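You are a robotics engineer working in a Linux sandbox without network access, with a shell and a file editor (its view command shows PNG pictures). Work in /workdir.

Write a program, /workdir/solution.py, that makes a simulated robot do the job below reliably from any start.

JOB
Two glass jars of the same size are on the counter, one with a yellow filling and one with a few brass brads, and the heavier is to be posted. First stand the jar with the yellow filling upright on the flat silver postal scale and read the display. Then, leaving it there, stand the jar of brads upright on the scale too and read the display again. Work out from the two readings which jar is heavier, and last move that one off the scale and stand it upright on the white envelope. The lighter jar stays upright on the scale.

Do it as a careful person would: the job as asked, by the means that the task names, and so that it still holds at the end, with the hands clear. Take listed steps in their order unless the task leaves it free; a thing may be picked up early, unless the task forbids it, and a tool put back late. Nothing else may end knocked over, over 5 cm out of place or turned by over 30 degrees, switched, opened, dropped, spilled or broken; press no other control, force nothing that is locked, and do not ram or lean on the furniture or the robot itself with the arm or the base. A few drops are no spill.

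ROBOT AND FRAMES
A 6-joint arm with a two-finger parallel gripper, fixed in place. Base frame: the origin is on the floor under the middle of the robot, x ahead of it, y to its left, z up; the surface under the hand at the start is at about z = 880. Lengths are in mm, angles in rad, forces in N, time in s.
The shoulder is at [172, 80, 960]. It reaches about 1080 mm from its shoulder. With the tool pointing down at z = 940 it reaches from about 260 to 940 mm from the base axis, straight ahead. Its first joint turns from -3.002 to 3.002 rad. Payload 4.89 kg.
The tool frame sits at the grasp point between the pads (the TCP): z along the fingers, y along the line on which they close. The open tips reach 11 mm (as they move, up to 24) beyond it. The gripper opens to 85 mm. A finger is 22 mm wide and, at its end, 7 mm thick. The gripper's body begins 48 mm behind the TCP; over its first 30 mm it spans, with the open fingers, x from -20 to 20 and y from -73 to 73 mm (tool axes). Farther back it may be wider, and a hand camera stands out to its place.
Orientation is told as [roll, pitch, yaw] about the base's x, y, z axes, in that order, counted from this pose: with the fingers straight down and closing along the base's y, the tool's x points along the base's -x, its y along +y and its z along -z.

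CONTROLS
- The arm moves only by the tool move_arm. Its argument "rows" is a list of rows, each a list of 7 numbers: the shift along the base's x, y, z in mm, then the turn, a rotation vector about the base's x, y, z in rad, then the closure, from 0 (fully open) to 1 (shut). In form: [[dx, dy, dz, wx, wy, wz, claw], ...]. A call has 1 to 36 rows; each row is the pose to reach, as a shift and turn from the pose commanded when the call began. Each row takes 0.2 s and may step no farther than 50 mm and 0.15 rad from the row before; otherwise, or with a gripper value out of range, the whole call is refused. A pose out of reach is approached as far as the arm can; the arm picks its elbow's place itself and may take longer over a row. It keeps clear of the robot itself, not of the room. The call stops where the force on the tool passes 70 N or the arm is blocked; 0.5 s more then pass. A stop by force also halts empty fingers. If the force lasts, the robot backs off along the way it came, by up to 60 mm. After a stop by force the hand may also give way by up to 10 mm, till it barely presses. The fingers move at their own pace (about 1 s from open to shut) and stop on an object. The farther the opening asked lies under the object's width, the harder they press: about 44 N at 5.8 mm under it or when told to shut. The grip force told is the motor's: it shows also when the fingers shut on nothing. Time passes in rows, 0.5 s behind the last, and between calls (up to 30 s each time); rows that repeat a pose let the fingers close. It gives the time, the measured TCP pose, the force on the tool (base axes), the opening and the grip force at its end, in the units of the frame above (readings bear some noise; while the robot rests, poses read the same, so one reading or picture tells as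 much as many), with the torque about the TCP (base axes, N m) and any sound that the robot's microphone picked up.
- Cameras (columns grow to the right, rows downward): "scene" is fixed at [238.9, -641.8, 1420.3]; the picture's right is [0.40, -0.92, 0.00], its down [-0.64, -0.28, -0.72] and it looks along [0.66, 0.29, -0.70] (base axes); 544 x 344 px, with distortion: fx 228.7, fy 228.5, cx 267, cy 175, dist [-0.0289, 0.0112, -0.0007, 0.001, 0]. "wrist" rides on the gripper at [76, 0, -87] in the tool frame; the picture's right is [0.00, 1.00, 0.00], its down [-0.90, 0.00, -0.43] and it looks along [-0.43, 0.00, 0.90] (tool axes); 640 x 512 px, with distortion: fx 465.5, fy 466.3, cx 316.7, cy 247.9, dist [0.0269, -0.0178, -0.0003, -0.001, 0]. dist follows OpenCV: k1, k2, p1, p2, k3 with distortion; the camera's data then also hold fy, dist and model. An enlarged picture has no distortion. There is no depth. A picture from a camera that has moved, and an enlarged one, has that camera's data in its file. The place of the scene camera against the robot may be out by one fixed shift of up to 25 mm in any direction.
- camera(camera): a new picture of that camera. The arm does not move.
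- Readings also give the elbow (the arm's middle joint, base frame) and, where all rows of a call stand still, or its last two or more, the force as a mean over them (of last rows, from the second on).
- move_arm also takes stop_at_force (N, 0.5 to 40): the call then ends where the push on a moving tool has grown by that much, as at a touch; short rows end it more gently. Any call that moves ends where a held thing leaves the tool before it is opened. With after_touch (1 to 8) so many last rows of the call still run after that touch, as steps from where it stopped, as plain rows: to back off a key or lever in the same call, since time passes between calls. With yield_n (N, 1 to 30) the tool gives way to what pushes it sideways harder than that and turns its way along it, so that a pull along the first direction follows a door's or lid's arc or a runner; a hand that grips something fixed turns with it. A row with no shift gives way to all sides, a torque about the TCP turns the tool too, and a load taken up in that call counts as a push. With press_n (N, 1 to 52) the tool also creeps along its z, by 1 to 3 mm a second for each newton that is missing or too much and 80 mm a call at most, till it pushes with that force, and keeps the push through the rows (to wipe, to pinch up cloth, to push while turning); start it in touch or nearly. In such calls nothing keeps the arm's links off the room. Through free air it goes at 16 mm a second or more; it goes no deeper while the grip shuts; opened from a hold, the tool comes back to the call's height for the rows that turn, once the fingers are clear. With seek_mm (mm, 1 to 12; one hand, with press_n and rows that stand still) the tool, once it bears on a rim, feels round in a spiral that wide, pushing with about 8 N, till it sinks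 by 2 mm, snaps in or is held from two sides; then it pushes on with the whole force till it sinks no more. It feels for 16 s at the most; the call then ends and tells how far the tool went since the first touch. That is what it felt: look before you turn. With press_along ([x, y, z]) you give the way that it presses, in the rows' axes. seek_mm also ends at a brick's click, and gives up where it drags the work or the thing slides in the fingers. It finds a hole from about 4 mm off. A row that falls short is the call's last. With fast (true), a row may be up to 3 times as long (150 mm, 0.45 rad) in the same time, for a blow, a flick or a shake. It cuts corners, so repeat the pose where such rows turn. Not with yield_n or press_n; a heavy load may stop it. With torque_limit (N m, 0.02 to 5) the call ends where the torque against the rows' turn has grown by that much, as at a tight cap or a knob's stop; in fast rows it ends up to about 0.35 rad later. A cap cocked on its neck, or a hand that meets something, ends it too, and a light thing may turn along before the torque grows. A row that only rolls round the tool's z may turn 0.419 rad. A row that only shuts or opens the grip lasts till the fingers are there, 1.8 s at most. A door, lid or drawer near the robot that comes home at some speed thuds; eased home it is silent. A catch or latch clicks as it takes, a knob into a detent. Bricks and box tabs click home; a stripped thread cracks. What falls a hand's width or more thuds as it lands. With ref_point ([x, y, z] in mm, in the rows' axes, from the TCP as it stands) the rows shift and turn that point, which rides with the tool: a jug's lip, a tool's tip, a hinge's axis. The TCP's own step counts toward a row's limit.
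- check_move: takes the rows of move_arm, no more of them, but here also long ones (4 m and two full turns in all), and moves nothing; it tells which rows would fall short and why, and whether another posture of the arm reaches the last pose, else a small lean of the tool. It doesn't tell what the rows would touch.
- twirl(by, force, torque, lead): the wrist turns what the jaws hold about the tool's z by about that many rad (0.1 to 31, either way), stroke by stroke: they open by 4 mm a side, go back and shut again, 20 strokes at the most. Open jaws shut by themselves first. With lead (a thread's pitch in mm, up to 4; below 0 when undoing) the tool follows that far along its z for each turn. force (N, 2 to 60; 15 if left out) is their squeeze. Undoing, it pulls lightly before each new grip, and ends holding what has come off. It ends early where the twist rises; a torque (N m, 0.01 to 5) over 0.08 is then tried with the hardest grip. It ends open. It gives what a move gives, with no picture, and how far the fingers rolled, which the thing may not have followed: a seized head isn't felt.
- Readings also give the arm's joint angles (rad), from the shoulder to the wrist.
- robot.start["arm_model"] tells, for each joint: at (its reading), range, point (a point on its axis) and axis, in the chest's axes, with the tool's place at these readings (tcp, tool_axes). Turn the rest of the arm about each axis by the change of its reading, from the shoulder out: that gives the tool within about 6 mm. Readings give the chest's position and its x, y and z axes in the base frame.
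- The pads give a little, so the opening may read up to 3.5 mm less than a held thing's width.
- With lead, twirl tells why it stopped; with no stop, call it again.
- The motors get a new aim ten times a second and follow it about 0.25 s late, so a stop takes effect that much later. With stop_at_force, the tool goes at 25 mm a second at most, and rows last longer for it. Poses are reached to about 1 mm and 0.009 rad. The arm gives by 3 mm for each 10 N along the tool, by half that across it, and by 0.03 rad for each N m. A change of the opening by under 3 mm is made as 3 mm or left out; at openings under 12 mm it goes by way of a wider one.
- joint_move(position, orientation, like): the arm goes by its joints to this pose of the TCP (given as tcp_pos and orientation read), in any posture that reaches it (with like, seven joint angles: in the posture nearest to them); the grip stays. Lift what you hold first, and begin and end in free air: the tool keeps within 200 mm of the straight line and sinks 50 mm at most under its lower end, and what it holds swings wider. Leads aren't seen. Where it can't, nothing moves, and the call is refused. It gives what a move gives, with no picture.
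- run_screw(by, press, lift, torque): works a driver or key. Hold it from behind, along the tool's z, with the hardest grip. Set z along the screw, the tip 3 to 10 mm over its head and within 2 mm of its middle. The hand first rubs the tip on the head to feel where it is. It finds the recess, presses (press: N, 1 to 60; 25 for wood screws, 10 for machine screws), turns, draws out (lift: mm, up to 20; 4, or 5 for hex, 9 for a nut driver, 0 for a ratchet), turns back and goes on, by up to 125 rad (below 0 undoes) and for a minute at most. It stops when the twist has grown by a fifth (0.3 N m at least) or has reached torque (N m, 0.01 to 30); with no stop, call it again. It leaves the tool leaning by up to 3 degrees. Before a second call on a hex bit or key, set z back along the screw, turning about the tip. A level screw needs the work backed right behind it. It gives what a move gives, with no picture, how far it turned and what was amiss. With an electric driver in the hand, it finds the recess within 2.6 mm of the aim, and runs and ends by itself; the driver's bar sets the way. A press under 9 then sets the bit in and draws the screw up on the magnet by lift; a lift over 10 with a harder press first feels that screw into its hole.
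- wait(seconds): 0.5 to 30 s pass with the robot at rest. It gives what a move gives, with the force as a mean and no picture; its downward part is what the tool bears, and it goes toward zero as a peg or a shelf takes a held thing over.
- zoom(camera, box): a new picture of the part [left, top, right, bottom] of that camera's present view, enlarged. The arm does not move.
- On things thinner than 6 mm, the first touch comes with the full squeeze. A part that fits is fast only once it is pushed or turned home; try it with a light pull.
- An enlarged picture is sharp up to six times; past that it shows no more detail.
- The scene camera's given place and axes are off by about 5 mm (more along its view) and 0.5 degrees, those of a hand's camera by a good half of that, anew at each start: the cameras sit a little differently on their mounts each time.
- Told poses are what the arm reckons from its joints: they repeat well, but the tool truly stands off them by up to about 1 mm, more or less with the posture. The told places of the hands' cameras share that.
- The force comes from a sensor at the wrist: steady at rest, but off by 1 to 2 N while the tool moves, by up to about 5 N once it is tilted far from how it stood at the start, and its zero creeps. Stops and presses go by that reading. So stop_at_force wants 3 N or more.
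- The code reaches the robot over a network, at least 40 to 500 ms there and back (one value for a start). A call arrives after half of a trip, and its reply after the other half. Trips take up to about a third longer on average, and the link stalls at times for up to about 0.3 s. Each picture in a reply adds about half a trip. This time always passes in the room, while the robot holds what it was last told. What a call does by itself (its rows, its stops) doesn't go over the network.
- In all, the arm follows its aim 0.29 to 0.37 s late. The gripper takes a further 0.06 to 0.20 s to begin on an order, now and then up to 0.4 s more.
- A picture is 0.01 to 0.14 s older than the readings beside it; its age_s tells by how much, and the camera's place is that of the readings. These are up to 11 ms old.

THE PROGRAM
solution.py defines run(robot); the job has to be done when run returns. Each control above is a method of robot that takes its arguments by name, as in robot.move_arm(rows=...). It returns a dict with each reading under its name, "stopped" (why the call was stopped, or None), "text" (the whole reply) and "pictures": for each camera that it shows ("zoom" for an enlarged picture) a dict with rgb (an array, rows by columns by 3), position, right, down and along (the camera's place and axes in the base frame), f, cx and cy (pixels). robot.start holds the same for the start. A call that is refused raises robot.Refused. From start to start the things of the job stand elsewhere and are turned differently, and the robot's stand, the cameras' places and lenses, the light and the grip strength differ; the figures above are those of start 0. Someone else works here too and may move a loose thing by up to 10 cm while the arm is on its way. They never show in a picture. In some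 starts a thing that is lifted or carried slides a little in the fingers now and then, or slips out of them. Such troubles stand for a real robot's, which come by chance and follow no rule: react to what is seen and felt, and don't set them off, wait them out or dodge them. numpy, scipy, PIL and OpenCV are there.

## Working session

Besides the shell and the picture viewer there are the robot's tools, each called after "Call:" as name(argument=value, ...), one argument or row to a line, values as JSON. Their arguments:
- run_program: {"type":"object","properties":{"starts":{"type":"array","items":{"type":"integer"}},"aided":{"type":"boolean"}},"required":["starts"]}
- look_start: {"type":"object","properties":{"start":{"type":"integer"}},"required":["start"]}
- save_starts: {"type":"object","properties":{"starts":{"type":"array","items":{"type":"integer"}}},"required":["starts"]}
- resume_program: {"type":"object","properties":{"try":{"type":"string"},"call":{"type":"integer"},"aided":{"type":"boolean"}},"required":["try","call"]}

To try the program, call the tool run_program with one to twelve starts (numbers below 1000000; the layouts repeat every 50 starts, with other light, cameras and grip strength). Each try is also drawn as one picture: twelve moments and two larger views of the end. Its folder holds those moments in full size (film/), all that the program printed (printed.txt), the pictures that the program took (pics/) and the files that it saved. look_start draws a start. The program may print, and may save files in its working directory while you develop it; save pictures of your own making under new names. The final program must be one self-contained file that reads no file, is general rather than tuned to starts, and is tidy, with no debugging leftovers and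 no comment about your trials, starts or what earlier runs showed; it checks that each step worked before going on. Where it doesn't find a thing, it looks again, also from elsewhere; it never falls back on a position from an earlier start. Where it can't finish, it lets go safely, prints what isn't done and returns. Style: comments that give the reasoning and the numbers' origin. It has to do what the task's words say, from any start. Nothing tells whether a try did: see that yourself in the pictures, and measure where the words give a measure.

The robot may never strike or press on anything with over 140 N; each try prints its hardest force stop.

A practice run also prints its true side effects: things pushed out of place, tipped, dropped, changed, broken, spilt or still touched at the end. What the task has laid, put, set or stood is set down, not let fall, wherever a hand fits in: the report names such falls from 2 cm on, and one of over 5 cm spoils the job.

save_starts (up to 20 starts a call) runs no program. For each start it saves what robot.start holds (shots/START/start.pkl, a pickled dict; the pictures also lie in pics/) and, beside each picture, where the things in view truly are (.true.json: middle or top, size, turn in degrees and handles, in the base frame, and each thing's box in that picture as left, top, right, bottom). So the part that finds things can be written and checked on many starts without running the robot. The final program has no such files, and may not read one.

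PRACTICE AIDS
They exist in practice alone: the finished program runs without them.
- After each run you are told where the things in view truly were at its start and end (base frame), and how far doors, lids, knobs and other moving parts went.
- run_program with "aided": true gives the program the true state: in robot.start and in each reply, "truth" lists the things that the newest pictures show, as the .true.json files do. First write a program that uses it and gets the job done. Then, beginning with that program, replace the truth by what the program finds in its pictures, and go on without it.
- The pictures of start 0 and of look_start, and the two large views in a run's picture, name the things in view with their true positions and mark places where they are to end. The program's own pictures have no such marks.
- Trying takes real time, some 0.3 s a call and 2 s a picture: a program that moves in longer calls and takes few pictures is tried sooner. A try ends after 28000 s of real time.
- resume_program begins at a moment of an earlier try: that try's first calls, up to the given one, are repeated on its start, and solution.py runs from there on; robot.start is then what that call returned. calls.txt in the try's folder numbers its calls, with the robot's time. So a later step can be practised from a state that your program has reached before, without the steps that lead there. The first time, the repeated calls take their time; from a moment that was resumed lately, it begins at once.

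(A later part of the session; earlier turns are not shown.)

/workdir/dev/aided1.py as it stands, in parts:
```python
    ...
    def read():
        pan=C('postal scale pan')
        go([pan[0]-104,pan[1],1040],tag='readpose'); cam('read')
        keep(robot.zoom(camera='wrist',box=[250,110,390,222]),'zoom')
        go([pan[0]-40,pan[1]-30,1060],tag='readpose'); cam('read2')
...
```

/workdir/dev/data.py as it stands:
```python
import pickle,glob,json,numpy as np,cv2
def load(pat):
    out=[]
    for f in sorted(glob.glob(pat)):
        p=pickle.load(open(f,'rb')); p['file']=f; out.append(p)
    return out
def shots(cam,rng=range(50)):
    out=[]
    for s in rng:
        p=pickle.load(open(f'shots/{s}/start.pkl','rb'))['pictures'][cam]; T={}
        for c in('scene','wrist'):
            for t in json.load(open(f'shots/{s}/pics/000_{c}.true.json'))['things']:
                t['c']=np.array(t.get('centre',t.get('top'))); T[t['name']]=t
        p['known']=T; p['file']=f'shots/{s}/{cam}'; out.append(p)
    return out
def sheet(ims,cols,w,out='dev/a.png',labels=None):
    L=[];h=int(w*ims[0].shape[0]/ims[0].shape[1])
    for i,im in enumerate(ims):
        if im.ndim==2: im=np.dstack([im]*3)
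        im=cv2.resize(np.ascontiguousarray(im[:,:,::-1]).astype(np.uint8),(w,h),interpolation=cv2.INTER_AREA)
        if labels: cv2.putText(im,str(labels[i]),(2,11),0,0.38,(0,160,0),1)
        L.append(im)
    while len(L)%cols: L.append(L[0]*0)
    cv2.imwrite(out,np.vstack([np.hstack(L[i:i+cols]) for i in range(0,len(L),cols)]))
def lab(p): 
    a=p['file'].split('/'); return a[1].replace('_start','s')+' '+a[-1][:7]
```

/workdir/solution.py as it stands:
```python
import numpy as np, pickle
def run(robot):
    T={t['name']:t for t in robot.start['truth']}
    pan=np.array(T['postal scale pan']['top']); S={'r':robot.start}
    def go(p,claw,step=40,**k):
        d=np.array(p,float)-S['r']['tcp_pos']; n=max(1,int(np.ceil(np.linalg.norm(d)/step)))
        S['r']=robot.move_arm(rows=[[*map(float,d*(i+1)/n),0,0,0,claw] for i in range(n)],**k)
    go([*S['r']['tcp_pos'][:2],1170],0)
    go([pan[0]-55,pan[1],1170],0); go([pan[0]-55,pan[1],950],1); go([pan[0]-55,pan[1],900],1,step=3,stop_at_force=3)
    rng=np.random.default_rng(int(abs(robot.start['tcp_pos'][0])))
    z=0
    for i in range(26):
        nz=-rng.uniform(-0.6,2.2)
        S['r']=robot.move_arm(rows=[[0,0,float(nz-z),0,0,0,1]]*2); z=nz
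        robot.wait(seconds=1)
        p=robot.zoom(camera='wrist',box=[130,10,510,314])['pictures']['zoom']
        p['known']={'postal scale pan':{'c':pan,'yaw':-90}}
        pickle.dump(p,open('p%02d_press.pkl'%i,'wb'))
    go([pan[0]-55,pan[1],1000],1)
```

Call:
run_program(
  starts=[7,8],
  aided=true,
)

```text
start 7: the program ran to its end; ended at 102 s after 83 calls; force stops 0; side effects: none; picture: runs/009_start7/film.png
truly, at the start (base frame, mm): bell jar middle [500.0, -460.0, 921.0], turned 90.0 degrees; postal scale pan top [538.0, -295.0, 898.0], turned -90.0 degrees; brad jar middle [370.0, -460.0, 921.0], turned 90.0 degrees; envelope middle [463.0, -636.0, 881.0], turned 173.0 degrees; lid middle [370.0, -460.0, 959.0], turned 90.0 degrees; brass brad middle [361.0, -470.0, 892.0], turned 28.0 degrees; brass brad middle [357.0, -457.0, 892.0], turned -77.0 degrees; brass brad middle [375.0, -473.0, 892.0], turned 47.0 degrees; brass brad middle [370.0, -460.0, 892.0], turned 76.0 degrees; brass brad middle [366.0, -447.0, 892.0], turned 1.0 degrees; brass brad middle [383.0, -462.0, 892.0], turned 61.0 degrees; brass brad middle [379.0, -450.0, 892.0], turned -56.0 degrees; lid middle [500.0, -460.0, 959.0], turned 90.0 degrees; postal scale tare button middle [434.0, -350.0, 899.0], slid to -0.0 (shut 0.0, open 2.0); wax warmer power switch middle [614.0, -561.0, 902.0], slid to 0.0 (shut 0.0, open 14.0); wax pellet middle [606.0, -489.0, 888.0], turned 51.0 degrees
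truly, at the end (base frame, mm): bell jar middle [500.0, -460.0, 921.0], turned 90.0 degrees; postal scale pan top [538.0, -295.0, 898.0], turned -90.0 degrees; brad jar middle [370.0, -460.0, 921.0], turned 90.0 degrees; envelope middle [463.0, -636.0, 881.0], turned 173.0 degrees; postal scale middle [520.0, -295.0, 889.0], turned -90.0 degrees; postal scale tare button middle [434.0, -350.0, 899.0], slid to -0.0 (shut 0.0, open 2.0); lid middle [500.0, -460.0, 959.0], turned 90.0 degrees; lid middle [370.0, -460.0, 959.0], turned 90.0 degrees; wax pellet middle [606.0, -441.0, 888.0], turned 55.0 degrees; wax pellet middle [606.0, -465.0, 888.0], turned 108.0 degrees; wax pellet middle [634.0, -441.0, 888.0], turned 55.0 degrees; wax dish middle [620.0, -465.0, 886.0], turned -90.0 degrees; wax pellet middle [634.0, -465.0, 888.0], turned 117.0 degrees; card sleeve middle [370.0, -100.0, 883.0], turned -180.0 degrees; wax pellet middle [606.0, -489.0, 888.0], turned 51.0 degrees; wax pellet middle [634.0, -489.0, 888.0], turned 55.0 degrees
truly, parts that move: postal scale tare button slides from 0 (shut) to 2 (open) mm: -0 at the start, -0 to -0 on the way, -0 at the end; wax warmer power switch slides from 0 (shut) to 14 (open) mm: 0 at the start, 0 to 0 on the way, 0 at the end; bag sealer arm turns from 0 (shut) to 24 (open) degrees: -0 at the start, -0 to -0 on the way, -0 at the end

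start 8: the program ran to its end; ended at 79 s after 83 calls; force stops 0; side effects: none; picture: runs/009_start8/film.png
truly, at the start (base frame, mm): bell jar middle [500.0, -460.0, 921.0], turned 90.0 degrees; postal scale pan top [538.0, -295.0, 898.0], turned -90.0 degrees; brad jar middle [370.0, -460.0, 921.0], turned 90.0 degrees; envelope middle [360.0, -590.0, 881.0], turned 0.0 degrees; bag sealer arm middle [575.0, -40.0, 1027.0], turned to -0.0 degrees (shut 0.0, open 24.0); bag sealer middle [600.0, -104.0, 924.0], turned -90.0 degrees; coloured pencil middle [762.0, -202.0, 957.0], turned 174.0 degrees; postal scale middle [520.0, -295.0, 889.0], turned -90.0 degrees; coloured pencil middle [782.0, -229.0, 958.0], turned -66.0 degrees; coloured pencil middle [796.0, -198.0, 957.0], turned 54.0 degrees; card sleeve middle [370.0, -100.0, 883.0], turned -180.0 degrees; price labeller print button middle [434.0, 78.0, 923.0], slid to -0.0 (shut 0.0, open 3.0); pen cup middle [780.0, -210.0, 928.0], turned 90.0 degrees; postal scale tare button middle [434.0, -350.0, 899.0], slid to -0.0 (shut 0.0, open 2.0); price labeller six dollar button middle [398.0, 72.0, 923.0], slid to -0.0 (shut 0.0, open 3.0); pencil sharpener middle [740.0, -350.0, 934.0], turned -90.0 degrees
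truly, at the end (base frame, mm): bell jar middle [500.0, -460.0, 921.0], turned 90.0 degrees; postal scale pan top [538.0, -295.0, 898.0], turned -90.0 degrees; brad jar middle [370.0, -460.0, 921.0], turned 90.0 degrees; envelope middle [360.0, -590.0, 881.0], turned 0.0 degrees; postal scale middle [520.0, -295.0, 889.0], turned -90.0 degrees; postal scale tare button middle [434.0, -350.0, 899.0], slid to -0.0 (shut 0.0, open 2.0); lid middle [500.0, -460.0, 959.0], turned 90.0 degrees; lid middle [370.0, -460.0, 959.0], turned 90.0 degrees; wax pellet middle [606.0, -441.0, 888.0], turned 55.0 degrees; wax pellet middle [606.0, -465.0, 888.0], turned 108.0 degrees; wax pellet middle [634.0, -441.0, 888.0], turned 55.0 degrees; wax dish middle [620.0, -465.0, 886.0], turned -90.0 degrees; wax pellet middle [634.0, -465.0, 888.0], turned 117.0 degrees; card sleeve middle [370.0, -100.0, 883.0], turned -180.0 degrees; wax pellet middle [606.0, -489.0, 888.0], turned 51.0 degrees; wax pellet middle [634.0, -489.0, 888.0], turned 55.0 degrees
truly, parts that move: bag sealer arm turns from 0 (shut) to 24 (open) degrees: -0 at the start, -0 to -0 on the way, -0 at the end; price labeller print button slides from 0 (shut) to 3 (open) mm: -0 at the start, -0 to -0 on the way, -0 at the end; postal scale tare button slides from 0 (shut) to 2 (open) mm: -0 at the start, -0 to -0 on the way, -0 at the end; price labeller six dollar button slides from 0 (shut) to 3 (open) mm: -0 at the start, -0 to -0 on the way, -0 at the end; counter mailing drawer slides from 0 (shut) to 330 (open) mm: 0 at the start, 0 to 0 on the way, 0 at the end
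```

```bash
cd /workdir; cat > dev/view.py <<'E'
import numpy as np, cv2
class View:
    def __init__(self, pic):
        self.rgb=pic['rgb']; self.pos=np.array(pic['position'],float)
        self.axes=np.array([pic['right'],pic['down'],pic['along']],float)
        self.fx=pic['f']; self.fy=pic.get('fy',pic['f']); self.cx=pic['cx']; self.cy=pic['cy']
        self.dist=np.array(pic.get('dist',np.zeros(5)),float)
    def project(self,P):
        c=(np.asarray(P,float)-self.pos)@self.axes.T
        z=np.maximum(c[...,2],1e-3); x=np.clip(c[...,0]/z,-1.6,1.6); y=np.clip(c[...,1]/z,-1.6,1.6)
        k1,k2,p1,p2,k3=self.dist; r=x*x+y*y; k=1+r*(k1+r*(k2+r*k3))
        return np.stack([self.fx*(x*k+2*p1*x*y+p2*(r+2*x*x))+self.cx,self.fy*(y*k+p1*(r+2*y*y)+2*p2*x*y)+self.cy],-1).astype(np.float32)
E
python3 - <<'E'
import sys; sys.path.insert(0,'dev')
from data import *; from view import View
P=load('runs/009*/p*_press.pkl'); ims=[]
for p in P:
    v=View(p); c=p['known']['postal scale pan']['c']
    Y,X=np.meshgrid(c[1]-np.arange(-40,40,.25),c[0]-104-np.arange(-20,20,.25))
    uv=v.project(np.dstack([X,Y,X*0+898.5]))
    ims.append(cv2.remap(p['rgb'],uv,None,1))
sheet(ims,9,160,labels=list(range(99)))
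E
```

```text
(no output)
```

View /workdir/dev/a.png

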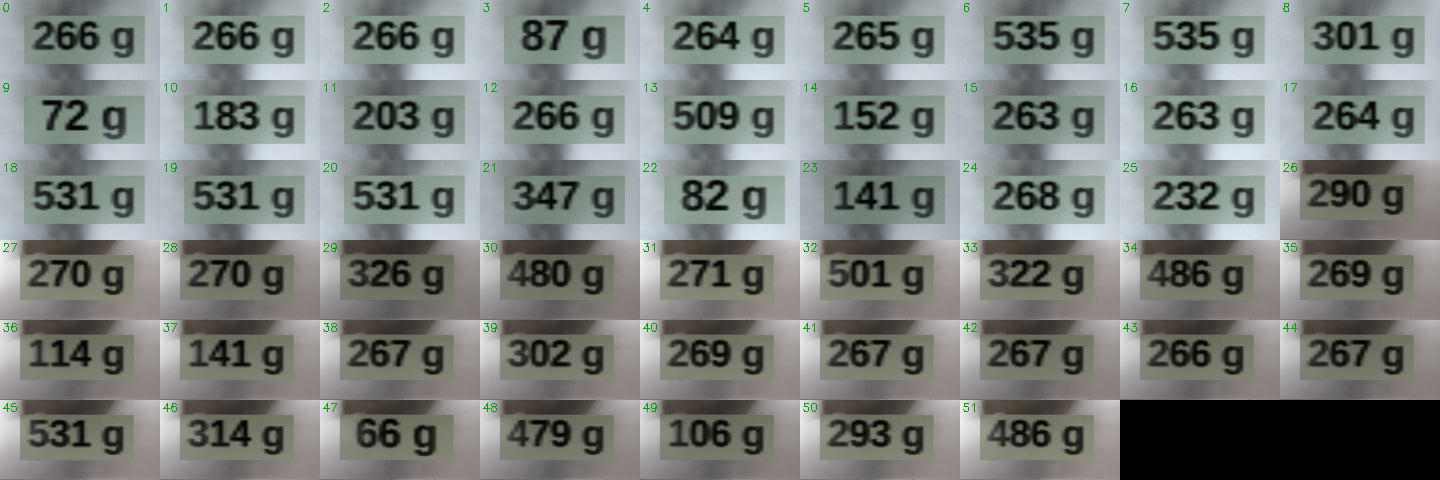

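```bash
cd /workdir; cat > dev/glyphs.py <<'E'
import sys; sys.path.insert(0,'dev')
from data import *; from view import View
LAB=[266,266,266,87,264,265,535,535,301,72,183,203,266,509,152,263,263,264,531,531,531,347,82,141,268,232,290,270,270,326,480,271,501,322,486,269,114,141,267,302,269,267,267,266,267,531,314,66,479,106,293,486]
def rect(p,res=.25):
    v=View(p); c=p['known']['postal scale pan']['c']
    Y,X=np.meshgrid(c[1]-np.arange(-40,40,res),c[0]-104-np.arange(-20,20,res))
    return cv2.remap(p['rgb'],v.project(np.dstack([X,Y,X*0+898.5])),None,1)
def ink(im):
    g=cv2.GaussianBlur(im.astype(np.float32).mean(2),(0,0),0.8)
    c=cv2.morphologyEx(g,cv2.MORPH_CLOSE,cv2.getStructuringElement(cv2.MORPH_ELLIPSE,(21,21)))
    k=1-g/c
    return np.clip(k/np.percentile(k,98.5),0,1)
if __name__=='__main__':
    P=load('runs/009*/p*_press.pkl'); K=[ink(rect(p)) for p in P]
    for i in (0,3,8,21,26,30,47):
        m=K[i][30:125,30:300]>0.5; ys=np.where(m.sum(1)>1)[0]+30; xs=m.any(0); d=np.diff(np.r_[0,xs,0]); print(LAB[i],ys[[0,-1]],list(zip(np.where(d>0)[0]+30,np.where(d<0)[0]+30)))
    sheet([K[i]*255 for i in (0,3,8,21,26,30,47,36)],4,320)
E
python3 dev/glyphs.py | sed 's/np.int64//g'
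```

```text
266 [ 43 114] [((70), (108)), ((114), (155)), ((159), (197)), ((226), (266))]
87 [ 40 117] [((86), (127)), ((132), (175)), ((206), (250))]
301 [ 43 114] [((68), (109)), ((113), (153)), ((159), (198)), ((225), (266))]
347 [ 43 114] [((68), (154)), ((157), (197)), ((225), (266))]
290 [ 40 108] [((59), (96)), ((101), (138)), ((145), (181)), ((206), (246))]
480 [ 40 108] [((59), (181)), ((206), (246))]
66 [ 37 111] [((76), (112)), ((118), (160)), ((188), (231))]
```

View /workdir/dev/a.png

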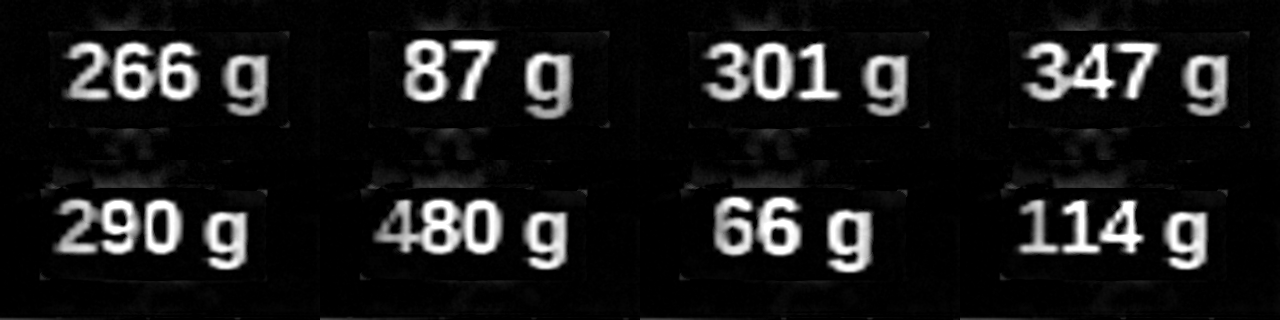

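```bash
cd /workdir; python3 - <<'E'
import sys; sys.path.insert(0,'dev')
from glyphs import *
P=load('runs/009*/p*_press.pkl'); K=[ink(rect(p)) for p in P]
ref=K[0]
S={c:[] for c in '0123456789g'}
for i,(k,l) in enumerate(zip(K,LAB)):
    if l<100: continue
    if i>=26:  # bring the second camera onto the first one's scale
        if i==26:
            a=K[43]; W=np.array([[.95,0,-7],[0,.95,0]],np.float32)
            _,W=cv2.findTransformECC(ref,a,W,cv2.MOTION_AFFINE); print(W)
        k=cv2.warpAffine(k,W,(320,160),flags=cv2.INTER_LINEAR|cv2.WARP_INVERSE_MAP)
    for ch,x in list(zip(str(l),(89,133.4,177.8)))+[('g',246)]:
        c=cv2.getRectSubPix(k,(44,80),(x,78.5)); S[ch].append(c/np.percentile(c,96))
T={c:cv2.resize(np.mean(v,0),(11,20),interpolation=cv2.INTER_AREA) for c,v in S.items()}
print({c:len(v) for c,v in S.items()})
out=[]
for grp in('012345','6789g'):
    for r in range(20):
        out.append('|'+'|'.join(''.join(' .+*#'[int(np.clip(round((v-.06)/.9*4),0,4))] for v in T[c][r]) for c in grp)+'|')
open('dev/glyphs.txt','w').write('\n'.join(out)+'\n'); print('\n'.join(out))
A=np.array([p['rgb'].astype(np.float32) for p in shots('wrist')])
H=[p for p in load('runs/008_start[1-6]/p*_held.pkl')]
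B=np.array([p['rgb'].astype(np.float32) for p in H+load('runs/008_start[4-6]/p*_carry.pkl')])
ims=[np.clip(A.mean(0)*1.6,0,255),np.clip(B.mean(0)*1.5,0,255)]
for im in ims:
    for x in range(0,640,64): im[:,x]=(0,255,0)
    for y in range(0,512,64): im[y]=(0,255,0)
sheet(ims,2,640)
E
```

```text
[[ 0.9422477  -0.00629141 -5.1761155 ]
 [ 0.00601087  0.94682205 -1.5944401 ]]
{'0': 10, '1': 17, '2': 30, '3': 18, '4': 11, '5': 12, '6': 26, '7': 9, '8': 5, '9': 6, 'g': 48}
|     .     |           |    ..     |    ..     |           |     ...   |
|  +*##*+.  |   +**+.   | .+*###*.  | .+*##**.  |     +*#+  |.***####*+.|
| +######*  | .+###*    |.*######*. |.*######*. |    .*##+  |.*######*+.|
|.*#**+*#*. |.*####*    |+*#*++*##+.|+##*++*##+.|    +###+  |.**+.....  |
|.##+  .##+.|.+++*#*    |+*+.  .##*.|+**.  .##*.|   +**##+  |.**.       |
|+##.  .##*.|    +#*    |      +##*.|      +##+.|  .**++#+  |.**+....   |
|+##.  .*#*.|   .+#*.   |     .+#*+.|   ..+*#*. | .+++ +#+  |.*#*###*+  |
|+##.  .*#*+|   .+#*.   |    .*##+  |  .+*##*.  | +*+  +#+  |.*######*+ |
|+##.  .*#*.|   .+#*.   |   .*##*.  |  .+*###+  |.**.  +#*  |.++...+##*.|
|+##.  .*#*.|   .+#*.   |  .*##+.   |    ..*##+.|+**. .*#*  |      .*#*.|
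|+##.  .##*.|   .+#*.   | .+**+.    |      .*#*.|*##***####+|      .*##.|
|.*#+  .##+.|   .+#*.   | +**+      |+**.  .*#*+|**########+|.++   .*#*+|
| *#*++*#*. |  .+*#*... |.***+.++.. |+##*+.+##*.| .....*#*..|+##++.+##*+|
| +######*  |.*#######*+|+*#######*.|.*######*+.|      +#*  |.*######*. |
|  +*##*+.  |.*#****##*+|+****###**.| .*####*.  |     .+*+  | .**##**.  |
|    ...    |  ..   ..  |    .....  |   ....    |           |   ....    |
|           |           |           |           |           |           |
|           |           |           |           |           |           |
|           |           |           |           |           |           |
|           |           |           |           |           |           |
|     ..    |  ...      |    ..     |    ..     |           |
|  .*###*+  |+*######**.| .+*###*+  | .+*##*+.  |           |
| +*#####*. |*########*+|.*######*. |.*######*. |           |
| *##*+*##+.|..++++*##*.|.##*+.+##*.|+##*++*##+ |           |
|.*#+   ..  |      +#*. |+##+  .##*+|+##.  .##*.| .+***+++*.|
|.##.       |     +*#*  |.##+  .##*+|*##.  .*#*.|.*########+|
|+##++***.  |    .*#*+  | *##*+*#*..|+##.  .*#*.|.##*+.+###+|
|+#######*. |    +##+   | .*#####+  |+##*+.+##*.|+##+  .*##+|
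|+##*+.+##*.|   .*#*.   | +##**##*..|.*#######*.|*##.   +*#+|
|+##.  .*#*+|   +##*    |+##+  .##*+| .*##**##*.|*##.   +*#+|
|+#*.  .*#*+|  .*#*+    |*#*.   *##+|   .. .**+.|*##.   +*#+|
|.*#+  .*#*+|  .*#*.    |*#*.   *##+| ..   .##+.|+##+   *##+|
| *#*+.+##+.|  .##+.    |+##+. .*#*.|.*#*++*#*. |.*#*+.+*##+|
| +######*. |  +##+     |.*###*##*+ |.*######*  | *########+|
|  .*###*.  |  .**.     | .+*###*+  | .**##*+.  | .+**+++**+|
|    ...    |           |   ....    |   ...     |       +**+|
|           |           |           |           |.+*+. .***.|
|           |           |           |           |.*##***#*+ |
|           |           |           |           | .+*##**+  |
|           |           |           |           |     .     |
```

View /workdir/dev/a.png

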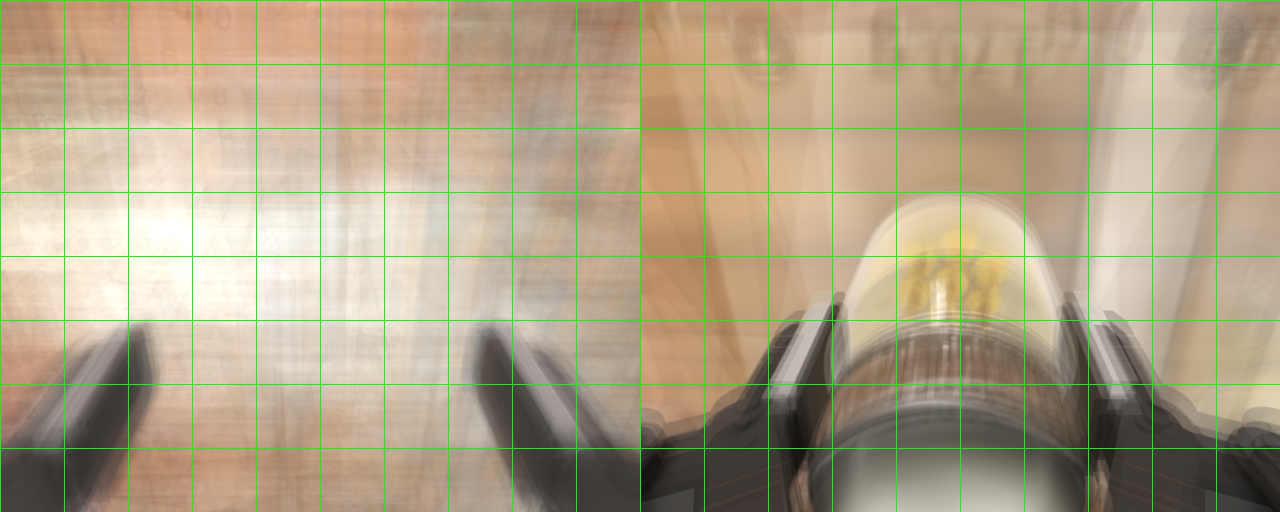

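```bash
cd /workdir; cat > dev/p1.py <<'E'
"""Weigh two jars on the postal scale and stand the heavier one on the envelope.

Lengths are in mm, angles in rad, forces in N; all places are in the base frame.
"""
from dataclasses import dataclass

import cv2
import numpy as np
from scipy import ndimage, sparse
from scipy.sparse.csgraph import dijkstra
from scipy.spatial.transform import Rotation

# ---------------------------------------------------------------------------
# Dimensions of the things. Their places always come from the pictures.
# ---------------------------------------------------------------------------
COUNTER_Z = 880.0
JAR_RADIUS, JAR_HEIGHT = 30.0, 86.0          # the height includes the lid
LID_RADIUS, LID_HEIGHT = 25.3, 15.0
# Parts of the scale in its own frame: x from the display to the back, y to the left.
PAN_CENTRE, PAN_HALF = (18.0, 0.0), (70.0, 73.0)
DISPLAY_CENTRE = (-86.0, 0.0)
TARE_CENTRE, TARE_RADIUS = (-86.0, -55.0), 8.0


@dataclass(frozen=True)
class Slab:
    """A flat, colourless rectangle that lies on the wooden counter."""
    name: str
    half: tuple      # half its length and half its width
    top: float       # height of its top face
    corner: float    # this much at either end of a side is not straight


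SCALE = Slab("scale", (110.0, 85.0), COUNTER_Z + 18, 18.0)
ENVELOPE = Slab("envelope", (81.0, 57.0), COUNTER_Z + 2, 3.0)
YELLOW, BRADS = "yellow jar", "brad jar"

# Left half of what the hand hides in the wrist picture (px), with 20 px to spare
# for the camera's seat: the open fingers, and the fingers with a jar between them.
HIDDEN_OPEN = [(0, 400), (50, 335), (95, 300), (175, 300), (185, 400), (140, 512), (0, 512)]
HIDDEN_HOLDING = [(0, 395), (95, 380), (140, 290), (190, 275), (215, 200), (270, 165),
                  (320, 160), (320, 512), (0, 512)]

# The display's typeface, one character per mm; a digit's cell is 11 mm wide.
TYPEFACE = """
@@GLYPHS@@"""


# ---------------------------------------------------------------------------
# Geometry
# ---------------------------------------------------------------------------
def turned(points, angle):
    c, s = np.cos(angle), np.sin(angle)
    return np.asarray(points, float) @ np.array([[c, s], [-s, c]])


def at_height(points, z):
    points = np.asarray(points, float)
    return np.concatenate([points, np.broadcast_to(z, points.shape[:-1])[..., None]], -1)


def distance(a, b):
    return np.linalg.norm(np.asarray(a, float) - b, axis=-1)


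def lattice(xs, ys):
    return np.stack(np.meshgrid(xs, ys, indexing="ij"), -1)


def ring(angles):
    return np.stack([np.cos(angles), np.sin(angles)], -1)


@dataclass
class Placed:
    """A slab where a picture shows it."""
    slab: Slab
    xy: np.ndarray
    yaw: float
    seen: float = 0.0        # share of its outline that was in view
    agreed: float = 0.0      # share of that on which the picture has an edge

    def world(self, local):
        return self.xy + turned(local, self.yaw)

    def local(self, points):
        return turned(np.asarray(points, float) - self.xy, -self.yaw)

    def outside(self, points):
        """Distance from the outline, negative inside."""
        over = np.abs(self.local(points)) - self.slab.half
        return np.linalg.norm(np.maximum(over, 0), axis=-1) + np.minimum(over.max(-1), 0)


@dataclass
class Jar:
    xy: np.ndarray
    base: float              # height of what it stands on
    score: float = 0.0
    kind: str = None


# ---------------------------------------------------------------------------
# Seeing
# ---------------------------------------------------------------------------
class View:
    """A picture with its camera model.

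    Colours are compared as differences of logarithms: shade and exposure drop out,
    and a colour cast only adds a constant.
    """

    def __init__(self, picture, hidden=None):
        self.position = np.array(picture["position"], float)
        self.axes = np.array([picture[k] for k in ("right", "down", "along")], float)
        self.focal = np.array([picture["f"], picture.get("fy", picture["f"])])
        self.centre = np.array([picture["cx"], picture["cy"]])
        self.dist = picture.get("dist", np.zeros(5))
        self.rgb = np.asarray(picture["rgb"], np.float32)
        # The offset keeps the grain of dark pixels from swinging the logarithm.
        r, g, b = cv2.split(np.log(cv2.GaussianBlur(self.rgb, (0, 0), 0.8) + 12))
        self.light = (r + g + b) / 3
        self.warmth = r - b                       # wood 0.4 to 0.8; paper and steel near 0
        self.yellow = (g - b) - 1.5 * (r - g)     # near 0 for wood as well as for grey
        self.usable = np.zeros(r.shape, np.float32)
        self.usable[2:-2, 2:-2] = 1
        if hidden is not None:
            half = np.array(hidden, np.int32)
            for side in (half, half * (-1, 1) + (r.shape[1], 0)):
                cv2.fillPoly(self.usable, [side.astype(np.int32)], 0)

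    def project(self, points):
        seen = (np.asarray(points, float) - self.position) @ self.axes.T
        # Clipping keeps far-off points from being bent back into the picture.
        x, y = np.moveaxis(np.clip(seen[..., :2] / np.maximum(seen[..., 2:], 1e-3), -1.8, 1.8), -1, 0)
        k1, k2, p1, p2, k3 = self.dist
        rr = x * x + y * y
        radial = 1 + rr * (k1 + rr * (k2 + rr * k3))
        bent = np.stack([x * radial + 2 * p1 * x * y + p2 * (rr + 2 * x * x),
                         y * radial + 2 * p2 * x * y + p1 * (rr + 2 * y * y)], -1)
        return (bent * self.focal + self.centre).astype(np.float32)

    def sample(self, points, *images):
        """Which of the 3-D points are in view, then each image's values there."""
        pixels = self.project(points)
        shape = pixels.shape[:-1]
        pixels = pixels.reshape(-1, shape[-1], 2)
        values = [cv2.remap(image, pixels, None, cv2.INTER_LINEAR, borderMode=cv2.BORDER_REPLICATE)
                  .reshape(shape) for image in (self.usable, *images)]
        return (values[0] > 0.99, *values[1:])

    def plane(self, z, step):
        """A lattice on the part of the level z that is in view and within reach."""
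        coarse = lattice(np.arange(-1000, 1001, 10), np.arange(-1000, 1001, 10))
        inside = coarse[self.sample(at_height(coarse, z))[0] & (distance(coarse, 0) < 1000)]
        if len(inside) == 0:
            return None
        low, high = inside.min(0) - 10, inside.max(0) + 10
        return lattice(np.arange(low[0], high[0], step), np.arange(low[1], high[1], step))

    def pixel_size(self, z):
        """Millimetres that a pixel in the picture's middle covers on the level z."""
        return (self.position[2] - z) / max(-self.axes[2, 2], 0.5) / self.focal[0]


def slopes(image, visible, step, blur):
    """Gradient per mm of an image on a lattice; zero where it is out of view."""
    visible = ndimage.binary_erosion(visible, iterations=int(2 * blur) + 1)
    smooth = cv2.GaussianBlur(image, (0, 0), blur)
    return [np.float32(part * visible) for part in np.gradient(smooth, step)]


def correlate(image, kernel):
    return cv2.filter2D(np.float32(image), -1, np.float32(kernel), borderType=cv2.BORDER_CONSTANT)


def peaks(score, least, apart, most):
    """Indices of the best local maxima, best first."""
    found = np.argwhere((score == ndimage.maximum_filter(score, apart)) & (score > least))
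    return sorted(map(tuple, found), key=lambda index: -score[index])[:most]


def outline(slab):
    """Points every 3 mm on the straight parts of a slab's edge, with outward normals."""
    points, normals = [], []
    for axis in (0, 1):
        reach = slab.half[1 - axis] - slab.corner
        along = np.linspace(-reach, reach, int(2 * reach / 3))[:, None] * np.eye(2)[1 - axis]
        for normal in (np.eye(2)[axis], -np.eye(2)[axis]):
            points.append(along + normal * slab.half[axis])
            normals.append(np.broadcast_to(normal, along.shape))
    return np.concatenate(points), np.concatenate(normals)


def edge_offsets(view, points, normals, z, reach, either_way):
    """For each point: is it in view, where on its normal is the edge, and how steep?

    A slab's edge is a step up in warmth. A lid may stand before anything, so
    for it (either_way) any step in warmth or in light counts.
    """
    step = 0.5
    blur = max(view.pixel_size(z), 0.6) / step
    offsets = np.arange(-reach - 2, reach + 2.01, step)
    line = points[:, None] + offsets[:, None] * normals[:, None]
    visible, *profiles = view.sample(at_height(line, z), view.warmth, view.light)
    warmth, light = (ndimage.gaussian_filter1d(p, blur, axis=1, order=1) / step for p in profiles)
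    steep = np.hypot(warmth, light) if either_way else warmth
    best = np.argmax(steep * np.exp(-(offsets / (1.5 * reach)) ** 2), axis=1)
    return visible.all(1), offsets[best], steep[np.arange(len(best)), best]


def robust_fit(matrix, offsets, counts, stiffness, tolerance):
    """Least squares that disregards outliers; what the data leave open stays zero."""
    weights = counts.astype(float)
    for width in (4 * tolerance, 2 * tolerance, tolerance, tolerance):
        normal = matrix.T @ (weights[:, None] * matrix) + np.diag(stiffness)
        solution = np.linalg.solve(normal, matrix.T @ (weights * offsets))
        misses = offsets - matrix @ solution
        weights = counts / (1 + (misses / width) ** 2) ** 2
    return solution, counts & (np.abs(misses) < tolerance)


def fit_slab(view, guess):
    """Draw a roughly placed slab onto the picture's edges."""
    slab, xy, yaw, size = guess.slab, guess.xy, guess.yaw, 1.0
    shape, outward = outline(slab)
    tolerance = max(2.0, view.pixel_size(slab.top))
    for reach in (10, 6, 4):
        spokes, normals = turned(shape * size, yaw), turned(outward, yaw)
        visible, offsets, steep = edge_offsets(view, xy + spokes, normals, slab.top, reach, False)
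        # Unknowns: shift, turn and size, as an error in the camera's height shows as size.
        matrix = np.column_stack([normals, (turned(spokes, np.pi / 2) * normals).sum(1),
                                  (spokes * normals).sum(1)])
        # Even under glare the step is about 0.15, spread over some three pixels.
        edge = visible & (steep > 0.04 / tolerance)
        change, agreed = robust_fit(matrix, offsets, edge, [0.1, 0.1, 1e3, 4e4], tolerance)
        xy, yaw, size = xy + change[:2], yaw + change[2], size + change[3]
    right_size = abs(size - 1) < 0.08
    return Placed(slab, xy, yaw, visible.mean(), right_size * agreed.sum() / max(visible.sum(), 1))


def slab_candidates(view, slab):
    """Places where warmth rises outward along much of the slab's outline."""
    step = 3.0      # with turns of 3 degrees, no point of the outline is over 3 mm off
    grid = view.plane(slab.top, step)
    if grid is None:
        return []
    visible, warmth = view.sample(at_height(grid, slab.top), view.warmth)
    gx, gy = slopes(warmth, visible, step, 1.0)
    strength = np.maximum(np.hypot(gx, gy), 0.02)     # all clear edges count alike
    shape, outward = outline(slab)
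    span = int(np.hypot(*slab.half) / step) + 2
    yaws, scores = np.radians(np.arange(-90, 90, 3)), []
    for yaw in yaws:
        kernel = np.zeros((2 * span + 1, 2 * span + 1, 2))
        cells = np.round(turned(shape, yaw) / step).astype(int) + span
        np.add.at(kernel, tuple(cells.T), turned(outward, yaw) / len(shape))
        scores.append(correlate(gx / strength, kernel[..., 0]) + correlate(gy / strength, kernel[..., 1]))
    scores = np.array(scores)
    return [fit_slab(view, Placed(slab, grid[i, j], yaws[scores[:, i, j].argmax()]))
            for i, j in peaks(scores.max(0), 0.3, 15, 5)]


def tare_contrast(view, scale):
    """How much darker than its surroundings the place of the tare button is."""
    circle = ring(np.linspace(0, 2 * np.pi, 24, endpoint=False))
    centres = TARE_CENTRE + lattice(np.arange(-4, 5, 2), np.arange(-4, 5, 2)).reshape(-1, 1, 2)
    (_, inner), (visible, outer) = (
        view.sample(at_height(scale.world(centres + radius * circle), SCALE.top), view.light)
        for radius in (0.7 * TARE_RADIUS, 1.6 * TARE_RADIUS))
    return np.max(np.percentile(outer - inner, 25, axis=1) * visible.all(1))


def find_slab(view, slab):
    """The best find of the scale or the envelope, or None."""
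    finds = []
    for find in slab_candidates(view, slab):
        # With two thirds of the outline in view, three sides fix place and turn.
        if find.seen < 0.65 or find.agreed < 0.6:
            continue
        if slab is SCALE:
            # The dark button tells the scale from other steel, and its front from its back.
            find = max(find, Placed(slab, find.xy, find.yaw + np.pi, find.seen, find.agreed),
                       key=lambda way: tare_contrast(view, way))
            if tare_contrast(view, find) < 0.12:
                continue
        else:
            face = find.world(lattice(*(np.linspace(-0.9, 0.9, 16) * half for half in slab.half)))
            visible, warmth, light = view.sample(at_height(face, slab.top), view.warmth, view.light)
            white = (np.abs(warmth) < 0.4) & (light > np.median(view.light))
            if find.agreed < 0.7 or white[visible].mean() < 0.7:
                continue
        finds.append(find)
    return max(finds, key=lambda find: find.seen * find.agreed, default=None)


def fit_lid(view, xy, z):
    """Centre and radius of a lid's top, and the share of its rim that shows as an edge."""
    normals = ring(np.linspace(0, 2 * np.pi, 72, endpoint=False))
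    matrix = np.column_stack([normals, np.ones(len(normals))])
    tolerance = max(0.8, 0.7 * view.pixel_size(z))
    radius = LID_RADIUS
    for reach in (3, 2):
        visible, offsets, steep = edge_offsets(view, xy + radius * normals, normals, z, reach, True)
        change, agreed = robust_fit(matrix, offsets, visible & (steep > 0.025), [0.1, 0.1, 1], tolerance)
        xy, radius = xy + change[:2], radius + change[2]
    return xy, radius, agreed.mean()


def jar_kind(view, jar):
    """Tell the jars apart by how much of the wall that faces the camera shows yellow.

    The filling colours all of it, the brads make a few spots. None: too little shows.
    """
    toward = view.position[:2] - jar.xy
    around = ring(np.arctan2(toward[1], toward[0]) + np.linspace(-0.8, 0.8, 25))
    heights = np.linspace(12, 44, 17)[:, None]
    wall = at_height(np.broadcast_to(jar.xy + 26 * around, (17, 25, 2)), jar.base + heights)
    visible, yellow = view.sample(wall, view.yellow)
    for height in (JAR_HEIGHT, JAR_HEIGHT - LID_HEIGHT):
        share = (jar.base + height - wall[..., 2:]) / (view.position[2] - wall[..., 2:])
        visible &= distance((wall + share * (view.position - wall))[..., :2], jar.xy) > LID_RADIUS + 1
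    if visible.mean() < 0.4:
        return None
    lid = view.sample(at_height(jar.xy + 15 * around, jar.base + JAR_HEIGHT), view.yellow)[1]
    jar.dbg = (visible.mean(), np.percentile(yellow[visible], [25, 50, 75, 95]) - np.median(lid))
    # The steel lid serves as the grey that cancels the colour cast.
    return YELLOW if np.percentile(yellow[visible], 25) - np.median(lid) > 0.2 else BRADS


def find_jars(view, scale):
    """Upright jars, best first, by their lids: smooth grey discs of the right size."""
    jars = []
    for base in (COUNTER_Z, SCALE.top) if scale else (COUNTER_Z,):
        z = base + JAR_HEIGHT
        step = float(np.clip(1.2 * view.pixel_size(z), 1.0, 2.5))
        grid = view.plane(z, step)
        if grid is None:
            continue
        visible, warmth, light = view.sample(at_height(grid, z), view.warmth, view.light)
        # Squaring the gradient as a complex number keeps its line and drops its sign.
        edges = sum((gx + 1j * gy) ** 2 for gx, gy in
                    (slopes(image, visible, step, 1.0) for image in (warmth, light)))
        edges /= np.abs(edges) + 0.02 ** 2
        span = np.arange(-int(30 / step), int(30 / step) + 1) * step
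        spot = span[:, None] + 1j * span
        rim = np.exp(-((np.abs(spot) - LID_RADIUS) / step) ** 2)
        rim = rim / rim.sum() * np.exp(2j * np.angle(spot))
        face = np.abs(spot) < 0.8 * LID_RADIUS
        face = face / face.sum()
        score = (correlate(edges.real, rim.real) + correlate(edges.imag, rim.imag)
                 - 0.6 * correlate(np.abs(edges), face))
        score[np.abs(correlate(warmth, face)) > 0.4] = 0
        for index in peaks(score, 0.25, int(20 / step), 6):
            xy, radius, agreed = fit_lid(view, grid[index], z)
            on_scale = scale is not None and scale.outside(xy) < 0
            if agreed > 0.55 and abs(radius - LID_RADIUS) < 2 and on_scale == (base > COUNTER_Z):
                jars.append(Jar(xy, base, score[index]))
                jars[-1].fit = (radius, agreed)
    kept = []
    for jar in sorted(jars, key=lambda jar: -jar.score):
        if all(distance(jar.xy, other.xy) > 1.7 * JAR_RADIUS for other in kept):
            jar.kind = jar_kind(view, jar)
            kept.append(jar)
    return kept


def glyph_templates(pixels_per_mm):
    rows = [row.strip("|").split("|") for row in TYPEFACE.strip().split("\n")]
    cells = [cell for block in (rows[:20], rows[20:]) for cell in zip(*block)]
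    images = [np.float32([[" .+*#".index(c) for c in row] for row in cell]) for cell in cells]
    return [cv2.resize(image, None, fx=pixels_per_mm, fy=pixels_per_mm) for image in images]


def read_display(view, scale):
    """The grams on the display, or None if any sign is in doubt."""
    fine = 3                                    # pixels per mm
    *digits, unit = glyph_templates(fine)
    pitch, unit_gap = 11.1 * fine, 17.0 * fine  # digit to digit; last digit to the "g"
    best = None
    for size in np.arange(0.8, 1.16, 0.025):    # the text is scaled to fit its window
        face = lattice(-np.arange(-20, 20, 1 / fine), -np.arange(-48, 48, 1 / fine)) * size
        _, grey = view.sample(at_height(scale.world(DISPLAY_CENTRE + face), SCALE.top), view.light)
        # Ink is what is darker than its surroundings and narrower than 5 mm.
        disc = cv2.getStructuringElement(cv2.MORPH_ELLIPSE, (5 * fine, 5 * fine))
        ink = 1 - np.exp(-cv2.morphologyEx(grey, cv2.MORPH_BLACKHAT, disc))
        matches = np.array([cv2.matchTemplate(ink, glyph, cv2.TM_CCOEFF_NORMED) for glyph in (*digits, unit)])
        matches = ndimage.maximum_filter(matches, (1, 3, 5))
        # The text ends in a digit, a blank and the "g"; that pair fixes its place and size.
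        gap = int(unit_gap)
        pair = matches[:10, :, :-gap].max(0) + matches[10, :, gap:]
        if best is None or pair.max() > best[0]:
            best = (pair.max(), *np.unravel_index(pair.argmax(), pair.shape), matches, ink)
    quality, row, last, matches, ink = best
    text, inked = "", []
    for column in np.arange(last, -1, -pitch).round().astype(int):
        inked.append(ink[row + 2 * fine:row + 14 * fine, column + 3 * fine:column + 9 * fine].mean())
        if inked[-1] < 0.35 * inked[0]:
            break
        second, first = np.sort(matches[:10, row, column])[-2:]
        DBG.append((round(quality, 2), round(first, 2), round(first - second, 2)))
        if quality < 1.6 or first < 0.8 or first - second < 0.03:
            return None
        text = str(matches[:10, row, column].argmax()) + text
    DBG.append(np.round(np.array(inked) / inked[0], 2))
    return int(text) if text else None
DBG = []
E
cat > dev/build.py <<'E'
import os
s=open('dev/p1.py').read().replace('@@GLYPHS@@',open('dev/glyphs.txt').read())
open('dev/per.py','w').write(s)
if os.path.exists('dev/p2.py'): open('solution.py','w').write(s+open('dev/p2.py').read())
E
python3 dev/build.py
cat > dev/t_scene.py <<'E'
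import sys,time; sys.path.insert(0,'dev')
from data import *; from per import *
t0=time.time(); n=dict(s=0,e=0,y=0,b=0)
for p in shots('scene'):
    v=View(p); K=p['known']; o=p['file']
    s=find_slab(v,SCALE); e=find_slab(v,ENVELOPE); J=find_jars(v,s)
    f=lambda a,c:'-' if a is None else '%d(%.2f,%.2f)'%(distance(a.xy,c),a.seen,a.agreed)
    o+=' S '+f(s,K['postal scale pan']['c'][:2]-[18,0])+' E '+f(e,K['envelope']['c'][:2])
    for j in J:
        d={k[:4]:distance(j.xy,K[k]['c'][:2]) for k in('bell jar','brad jar')}; k=min(d,key=d.get)
        o+=' | %s %d %.2f %s'%(k,d[k],j.score,(j.kind or '-')[:1])
    print(o[6:].replace('/scene',''))
print(time.time()-t0)
E
python3 dev/t_scene.py
```

```text
0 S - E 21(1.00,0.94) | bell 18 0.71 b | brad 17 0.67 b
1 S 10(1.00,0.83) E 7(1.00,1.00) | bell 9 0.88 b | brad 5 0.76 b | bell 373 0.67 b | bell 415 0.66 b
2 S 4(1.00,1.00) E 0(1.00,1.00) | brad 3 0.81 b | bell 2 0.75 y | bell 372 0.53 b
3 S 29(1.00,0.88) E 23(1.00,1.00) | brad 23 0.80 b | bell 29 0.78 y | bell 382 0.38 b | brad 939 0.37 b
4 S 6(1.00,0.92) E 8(1.00,1.00) | bell 5 0.78 b | brad 10 0.75 b | brad 218 0.35 b
5 S 17(1.00,1.00) E 8(0.95,1.00) | brad 11 0.86 b | bell 15 0.79 y
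6 S 10(0.96,1.00) E 505(1.00,1.00) | bell 12 0.77 b | brad 9 0.74 b
7 S 2(1.00,1.00) E 553(1.00,0.98) | brad 7 0.85 b | bell 4 0.84 b | brad 176 0.34 b
8 S 11(1.00,0.90) E 4(1.00,1.00) | bell 9 0.84 b | brad 5 0.83 b | bell 355 0.62 b | bell 400 0.60 b
9 S 3(1.00,1.00) E 9(1.00,1.00) | bell 6 0.83 b | brad 7 0.77 b | bell 366 0.61 b | bell 410 0.61 b | bell 1050 0.36 b
10 S 14(1.00,0.84) E 7(1.00,1.00) | bell 12 0.75 b | brad 9 0.73 b | bell 431 0.70 b | bell 387 0.68 b
11 S 4(1.00,0.84) E 1(1.00,1.00) | bell 4 0.85 y | brad 3 0.74 b | brad 160 0.46 b | brad 263 0.34 b
12 S 10(1.00,1.00) E 9(1.00,1.00) | bell 9 0.79 b | brad 8 0.76 b | bell 409 0.54 b | bell 366 0.51 b
13 S - E 5(1.00,1.00) | bell 13 0.83 y | brad 10 0.71 b | brad 165 0.30 b | brad 242 0.29 b | brad 433 0.29 b
14 S 13(1.00,0.69) E 3(1.00,0.98) | bell 10 0.82 y | brad 10 0.78 b | bell 369 0.52 b | brad 328 0.47 b
15 S 3(1.00,0.86) E 5(1.00,1.00) | bell 3 0.83 y | brad 2 0.74 b | brad 165 0.42 b
16 S 28(1.00,0.80) E 24(1.00,0.96) | bell 26 0.81 y | brad 24 0.81 b
17 S - E 1369(1.00,0.84) | bell 15 0.70 b | brad 12 0.67 b
18 S 3(1.00,0.87) E 513(1.00,0.97) | bell 5 0.77 y
19 S - E 762(1.00,0.72) | bell 20 0.66 b | brad 20 0.64 b | bell 415 0.33 b
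20 S 13(1.00,1.00) E 8(1.00,1.00) | bell 12 0.85 b | brad 10 0.83 b | bell 411 0.54 b | bell 367 0.50 b
21 S 13(1.00,1.00) E 5(1.00,1.00) | brad 7 0.78 b | bell 7 0.76 b
22 S 27(1.00,1.00) E 21(1.00,1.00)
23 S 19(1.00,0.83) E 555(1.00,1.00) | bell 15 0.76 y | brad 12 0.74 b | bell 358 0.62 b | bell 404 0.54 b
24 S 5(1.00,1.00) E 3(1.00,1.00) | brad 5 0.84 - | bell 4 0.80 b | bell 415 0.51 b
25 S 20(1.00,1.00) E 17(1.00,0.90) | brad 19 0.83 b | bell 21 0.82 y
26 S 13(1.00,0.88) E 5(1.00,1.00) | bell 10 0.79 b | brad 12 0.77 b | bell 387 0.63 b | bell 431 0.62 b
27 S 16(1.00,0.85) E 1037(1.00,0.76) | brad 10 0.87 b | bell 12 0.87 y
28 S 18(1.00,0.90) E 23(1.00,1.00) | brad 14 0.84 b | bell 21 0.84 y | brad 670 0.34 b | brad 1287 0.31 b
29 S 19(1.00,0.90) E 538(1.00,1.00) | bell 15 0.80 y | brad 11 0.76 b | bell 376 0.55 b | bell 424 0.35 b
30 S - E 10(1.00,0.87) | bell 9 0.90 y | brad 9 0.86 b | brad 286 0.46 b | brad 320 0.37 b
31 S 27(1.00,0.83) E 22(1.00,1.00) | bell 27 0.84 y | brad 21 0.79 b | bell 396 0.61 b | bell 441 0.56 b
32 S - E 11(1.00,0.90)
33 S 8(1.00,1.00) E 10(1.00,1.00) | brad 10 0.79 b | bell 9 0.72 y | bell 358 0.38 b
34 S - E 23(1.00,0.91) | bell 26 0.84 b | brad 20 0.81 b
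35 S 34(1.00,0.90) E 27(1.00,1.00) | brad 28 0.78 b
36 S - E 522(0.94,0.99) | bell 21 0.74 y | brad 18 0.74 b | bell 372 0.31 b | bell 454 0.29 b
37 S 19(1.00,1.00) E 20(1.00,1.00) | brad 15 0.81 b | bell 20 0.71 y | bell 371 0.60 b
38 S 6(1.00,1.00) E 6(0.96,1.00) | brad 8 0.87 b | bell 5 0.79 b | bell 402 0.60 y | bell 360 0.58 b | brad 217 0.36 b
39 S 12(1.00,0.87) E 11(1.00,0.98) | brad 12 0.75 b | bell 14 0.71 y | bell 430 0.58 b
40 S 17(1.00,1.00) E 14(1.00,1.00) | bell 15 0.77 b | bell 411 0.57 b | bell 369 0.56 b | brad 452 0.38 b
41 S 4(1.00,0.86) E 6(0.94,1.00) | bell 2 0.81 b | brad 2 0.77 b | brad 170 0.31 b
42 S 15(1.00,0.80) E 556(1.00,0.98) | bell 12 0.79 b | brad 14 0.76 b | brad 579 0.35 b
43 S - E 686(1.00,0.97) | bell 710 0.34 b | brad 359 0.29 b
44 S - E 548(1.00,0.98)
45 S 11(1.00,0.72) E 710(1.00,0.95) | brad 10 0.47 b | bell 724 0.37 - | brad 44 0.33 b
46 S 3(1.00,1.00) E 4(1.00,1.00) | brad 5 0.83 b | bell 3 0.78 b | bell 387 0.57 b | bell 430 0.56 b | brad 261 0.38 b
47 S - E 1011(1.00,0.78) | bell 5 0.71 y | brad 517 0.45 b
48 S 21(1.00,0.88) E 549(1.00,0.99) | brad 19 0.85 b | bell 22 0.80 y
49 S 17(1.00,0.75) E 16(1.00,1.00) | brad 16 0.82 b | bell 20 0.79 y | bell 170 0.38 b
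123.30269050598145
```

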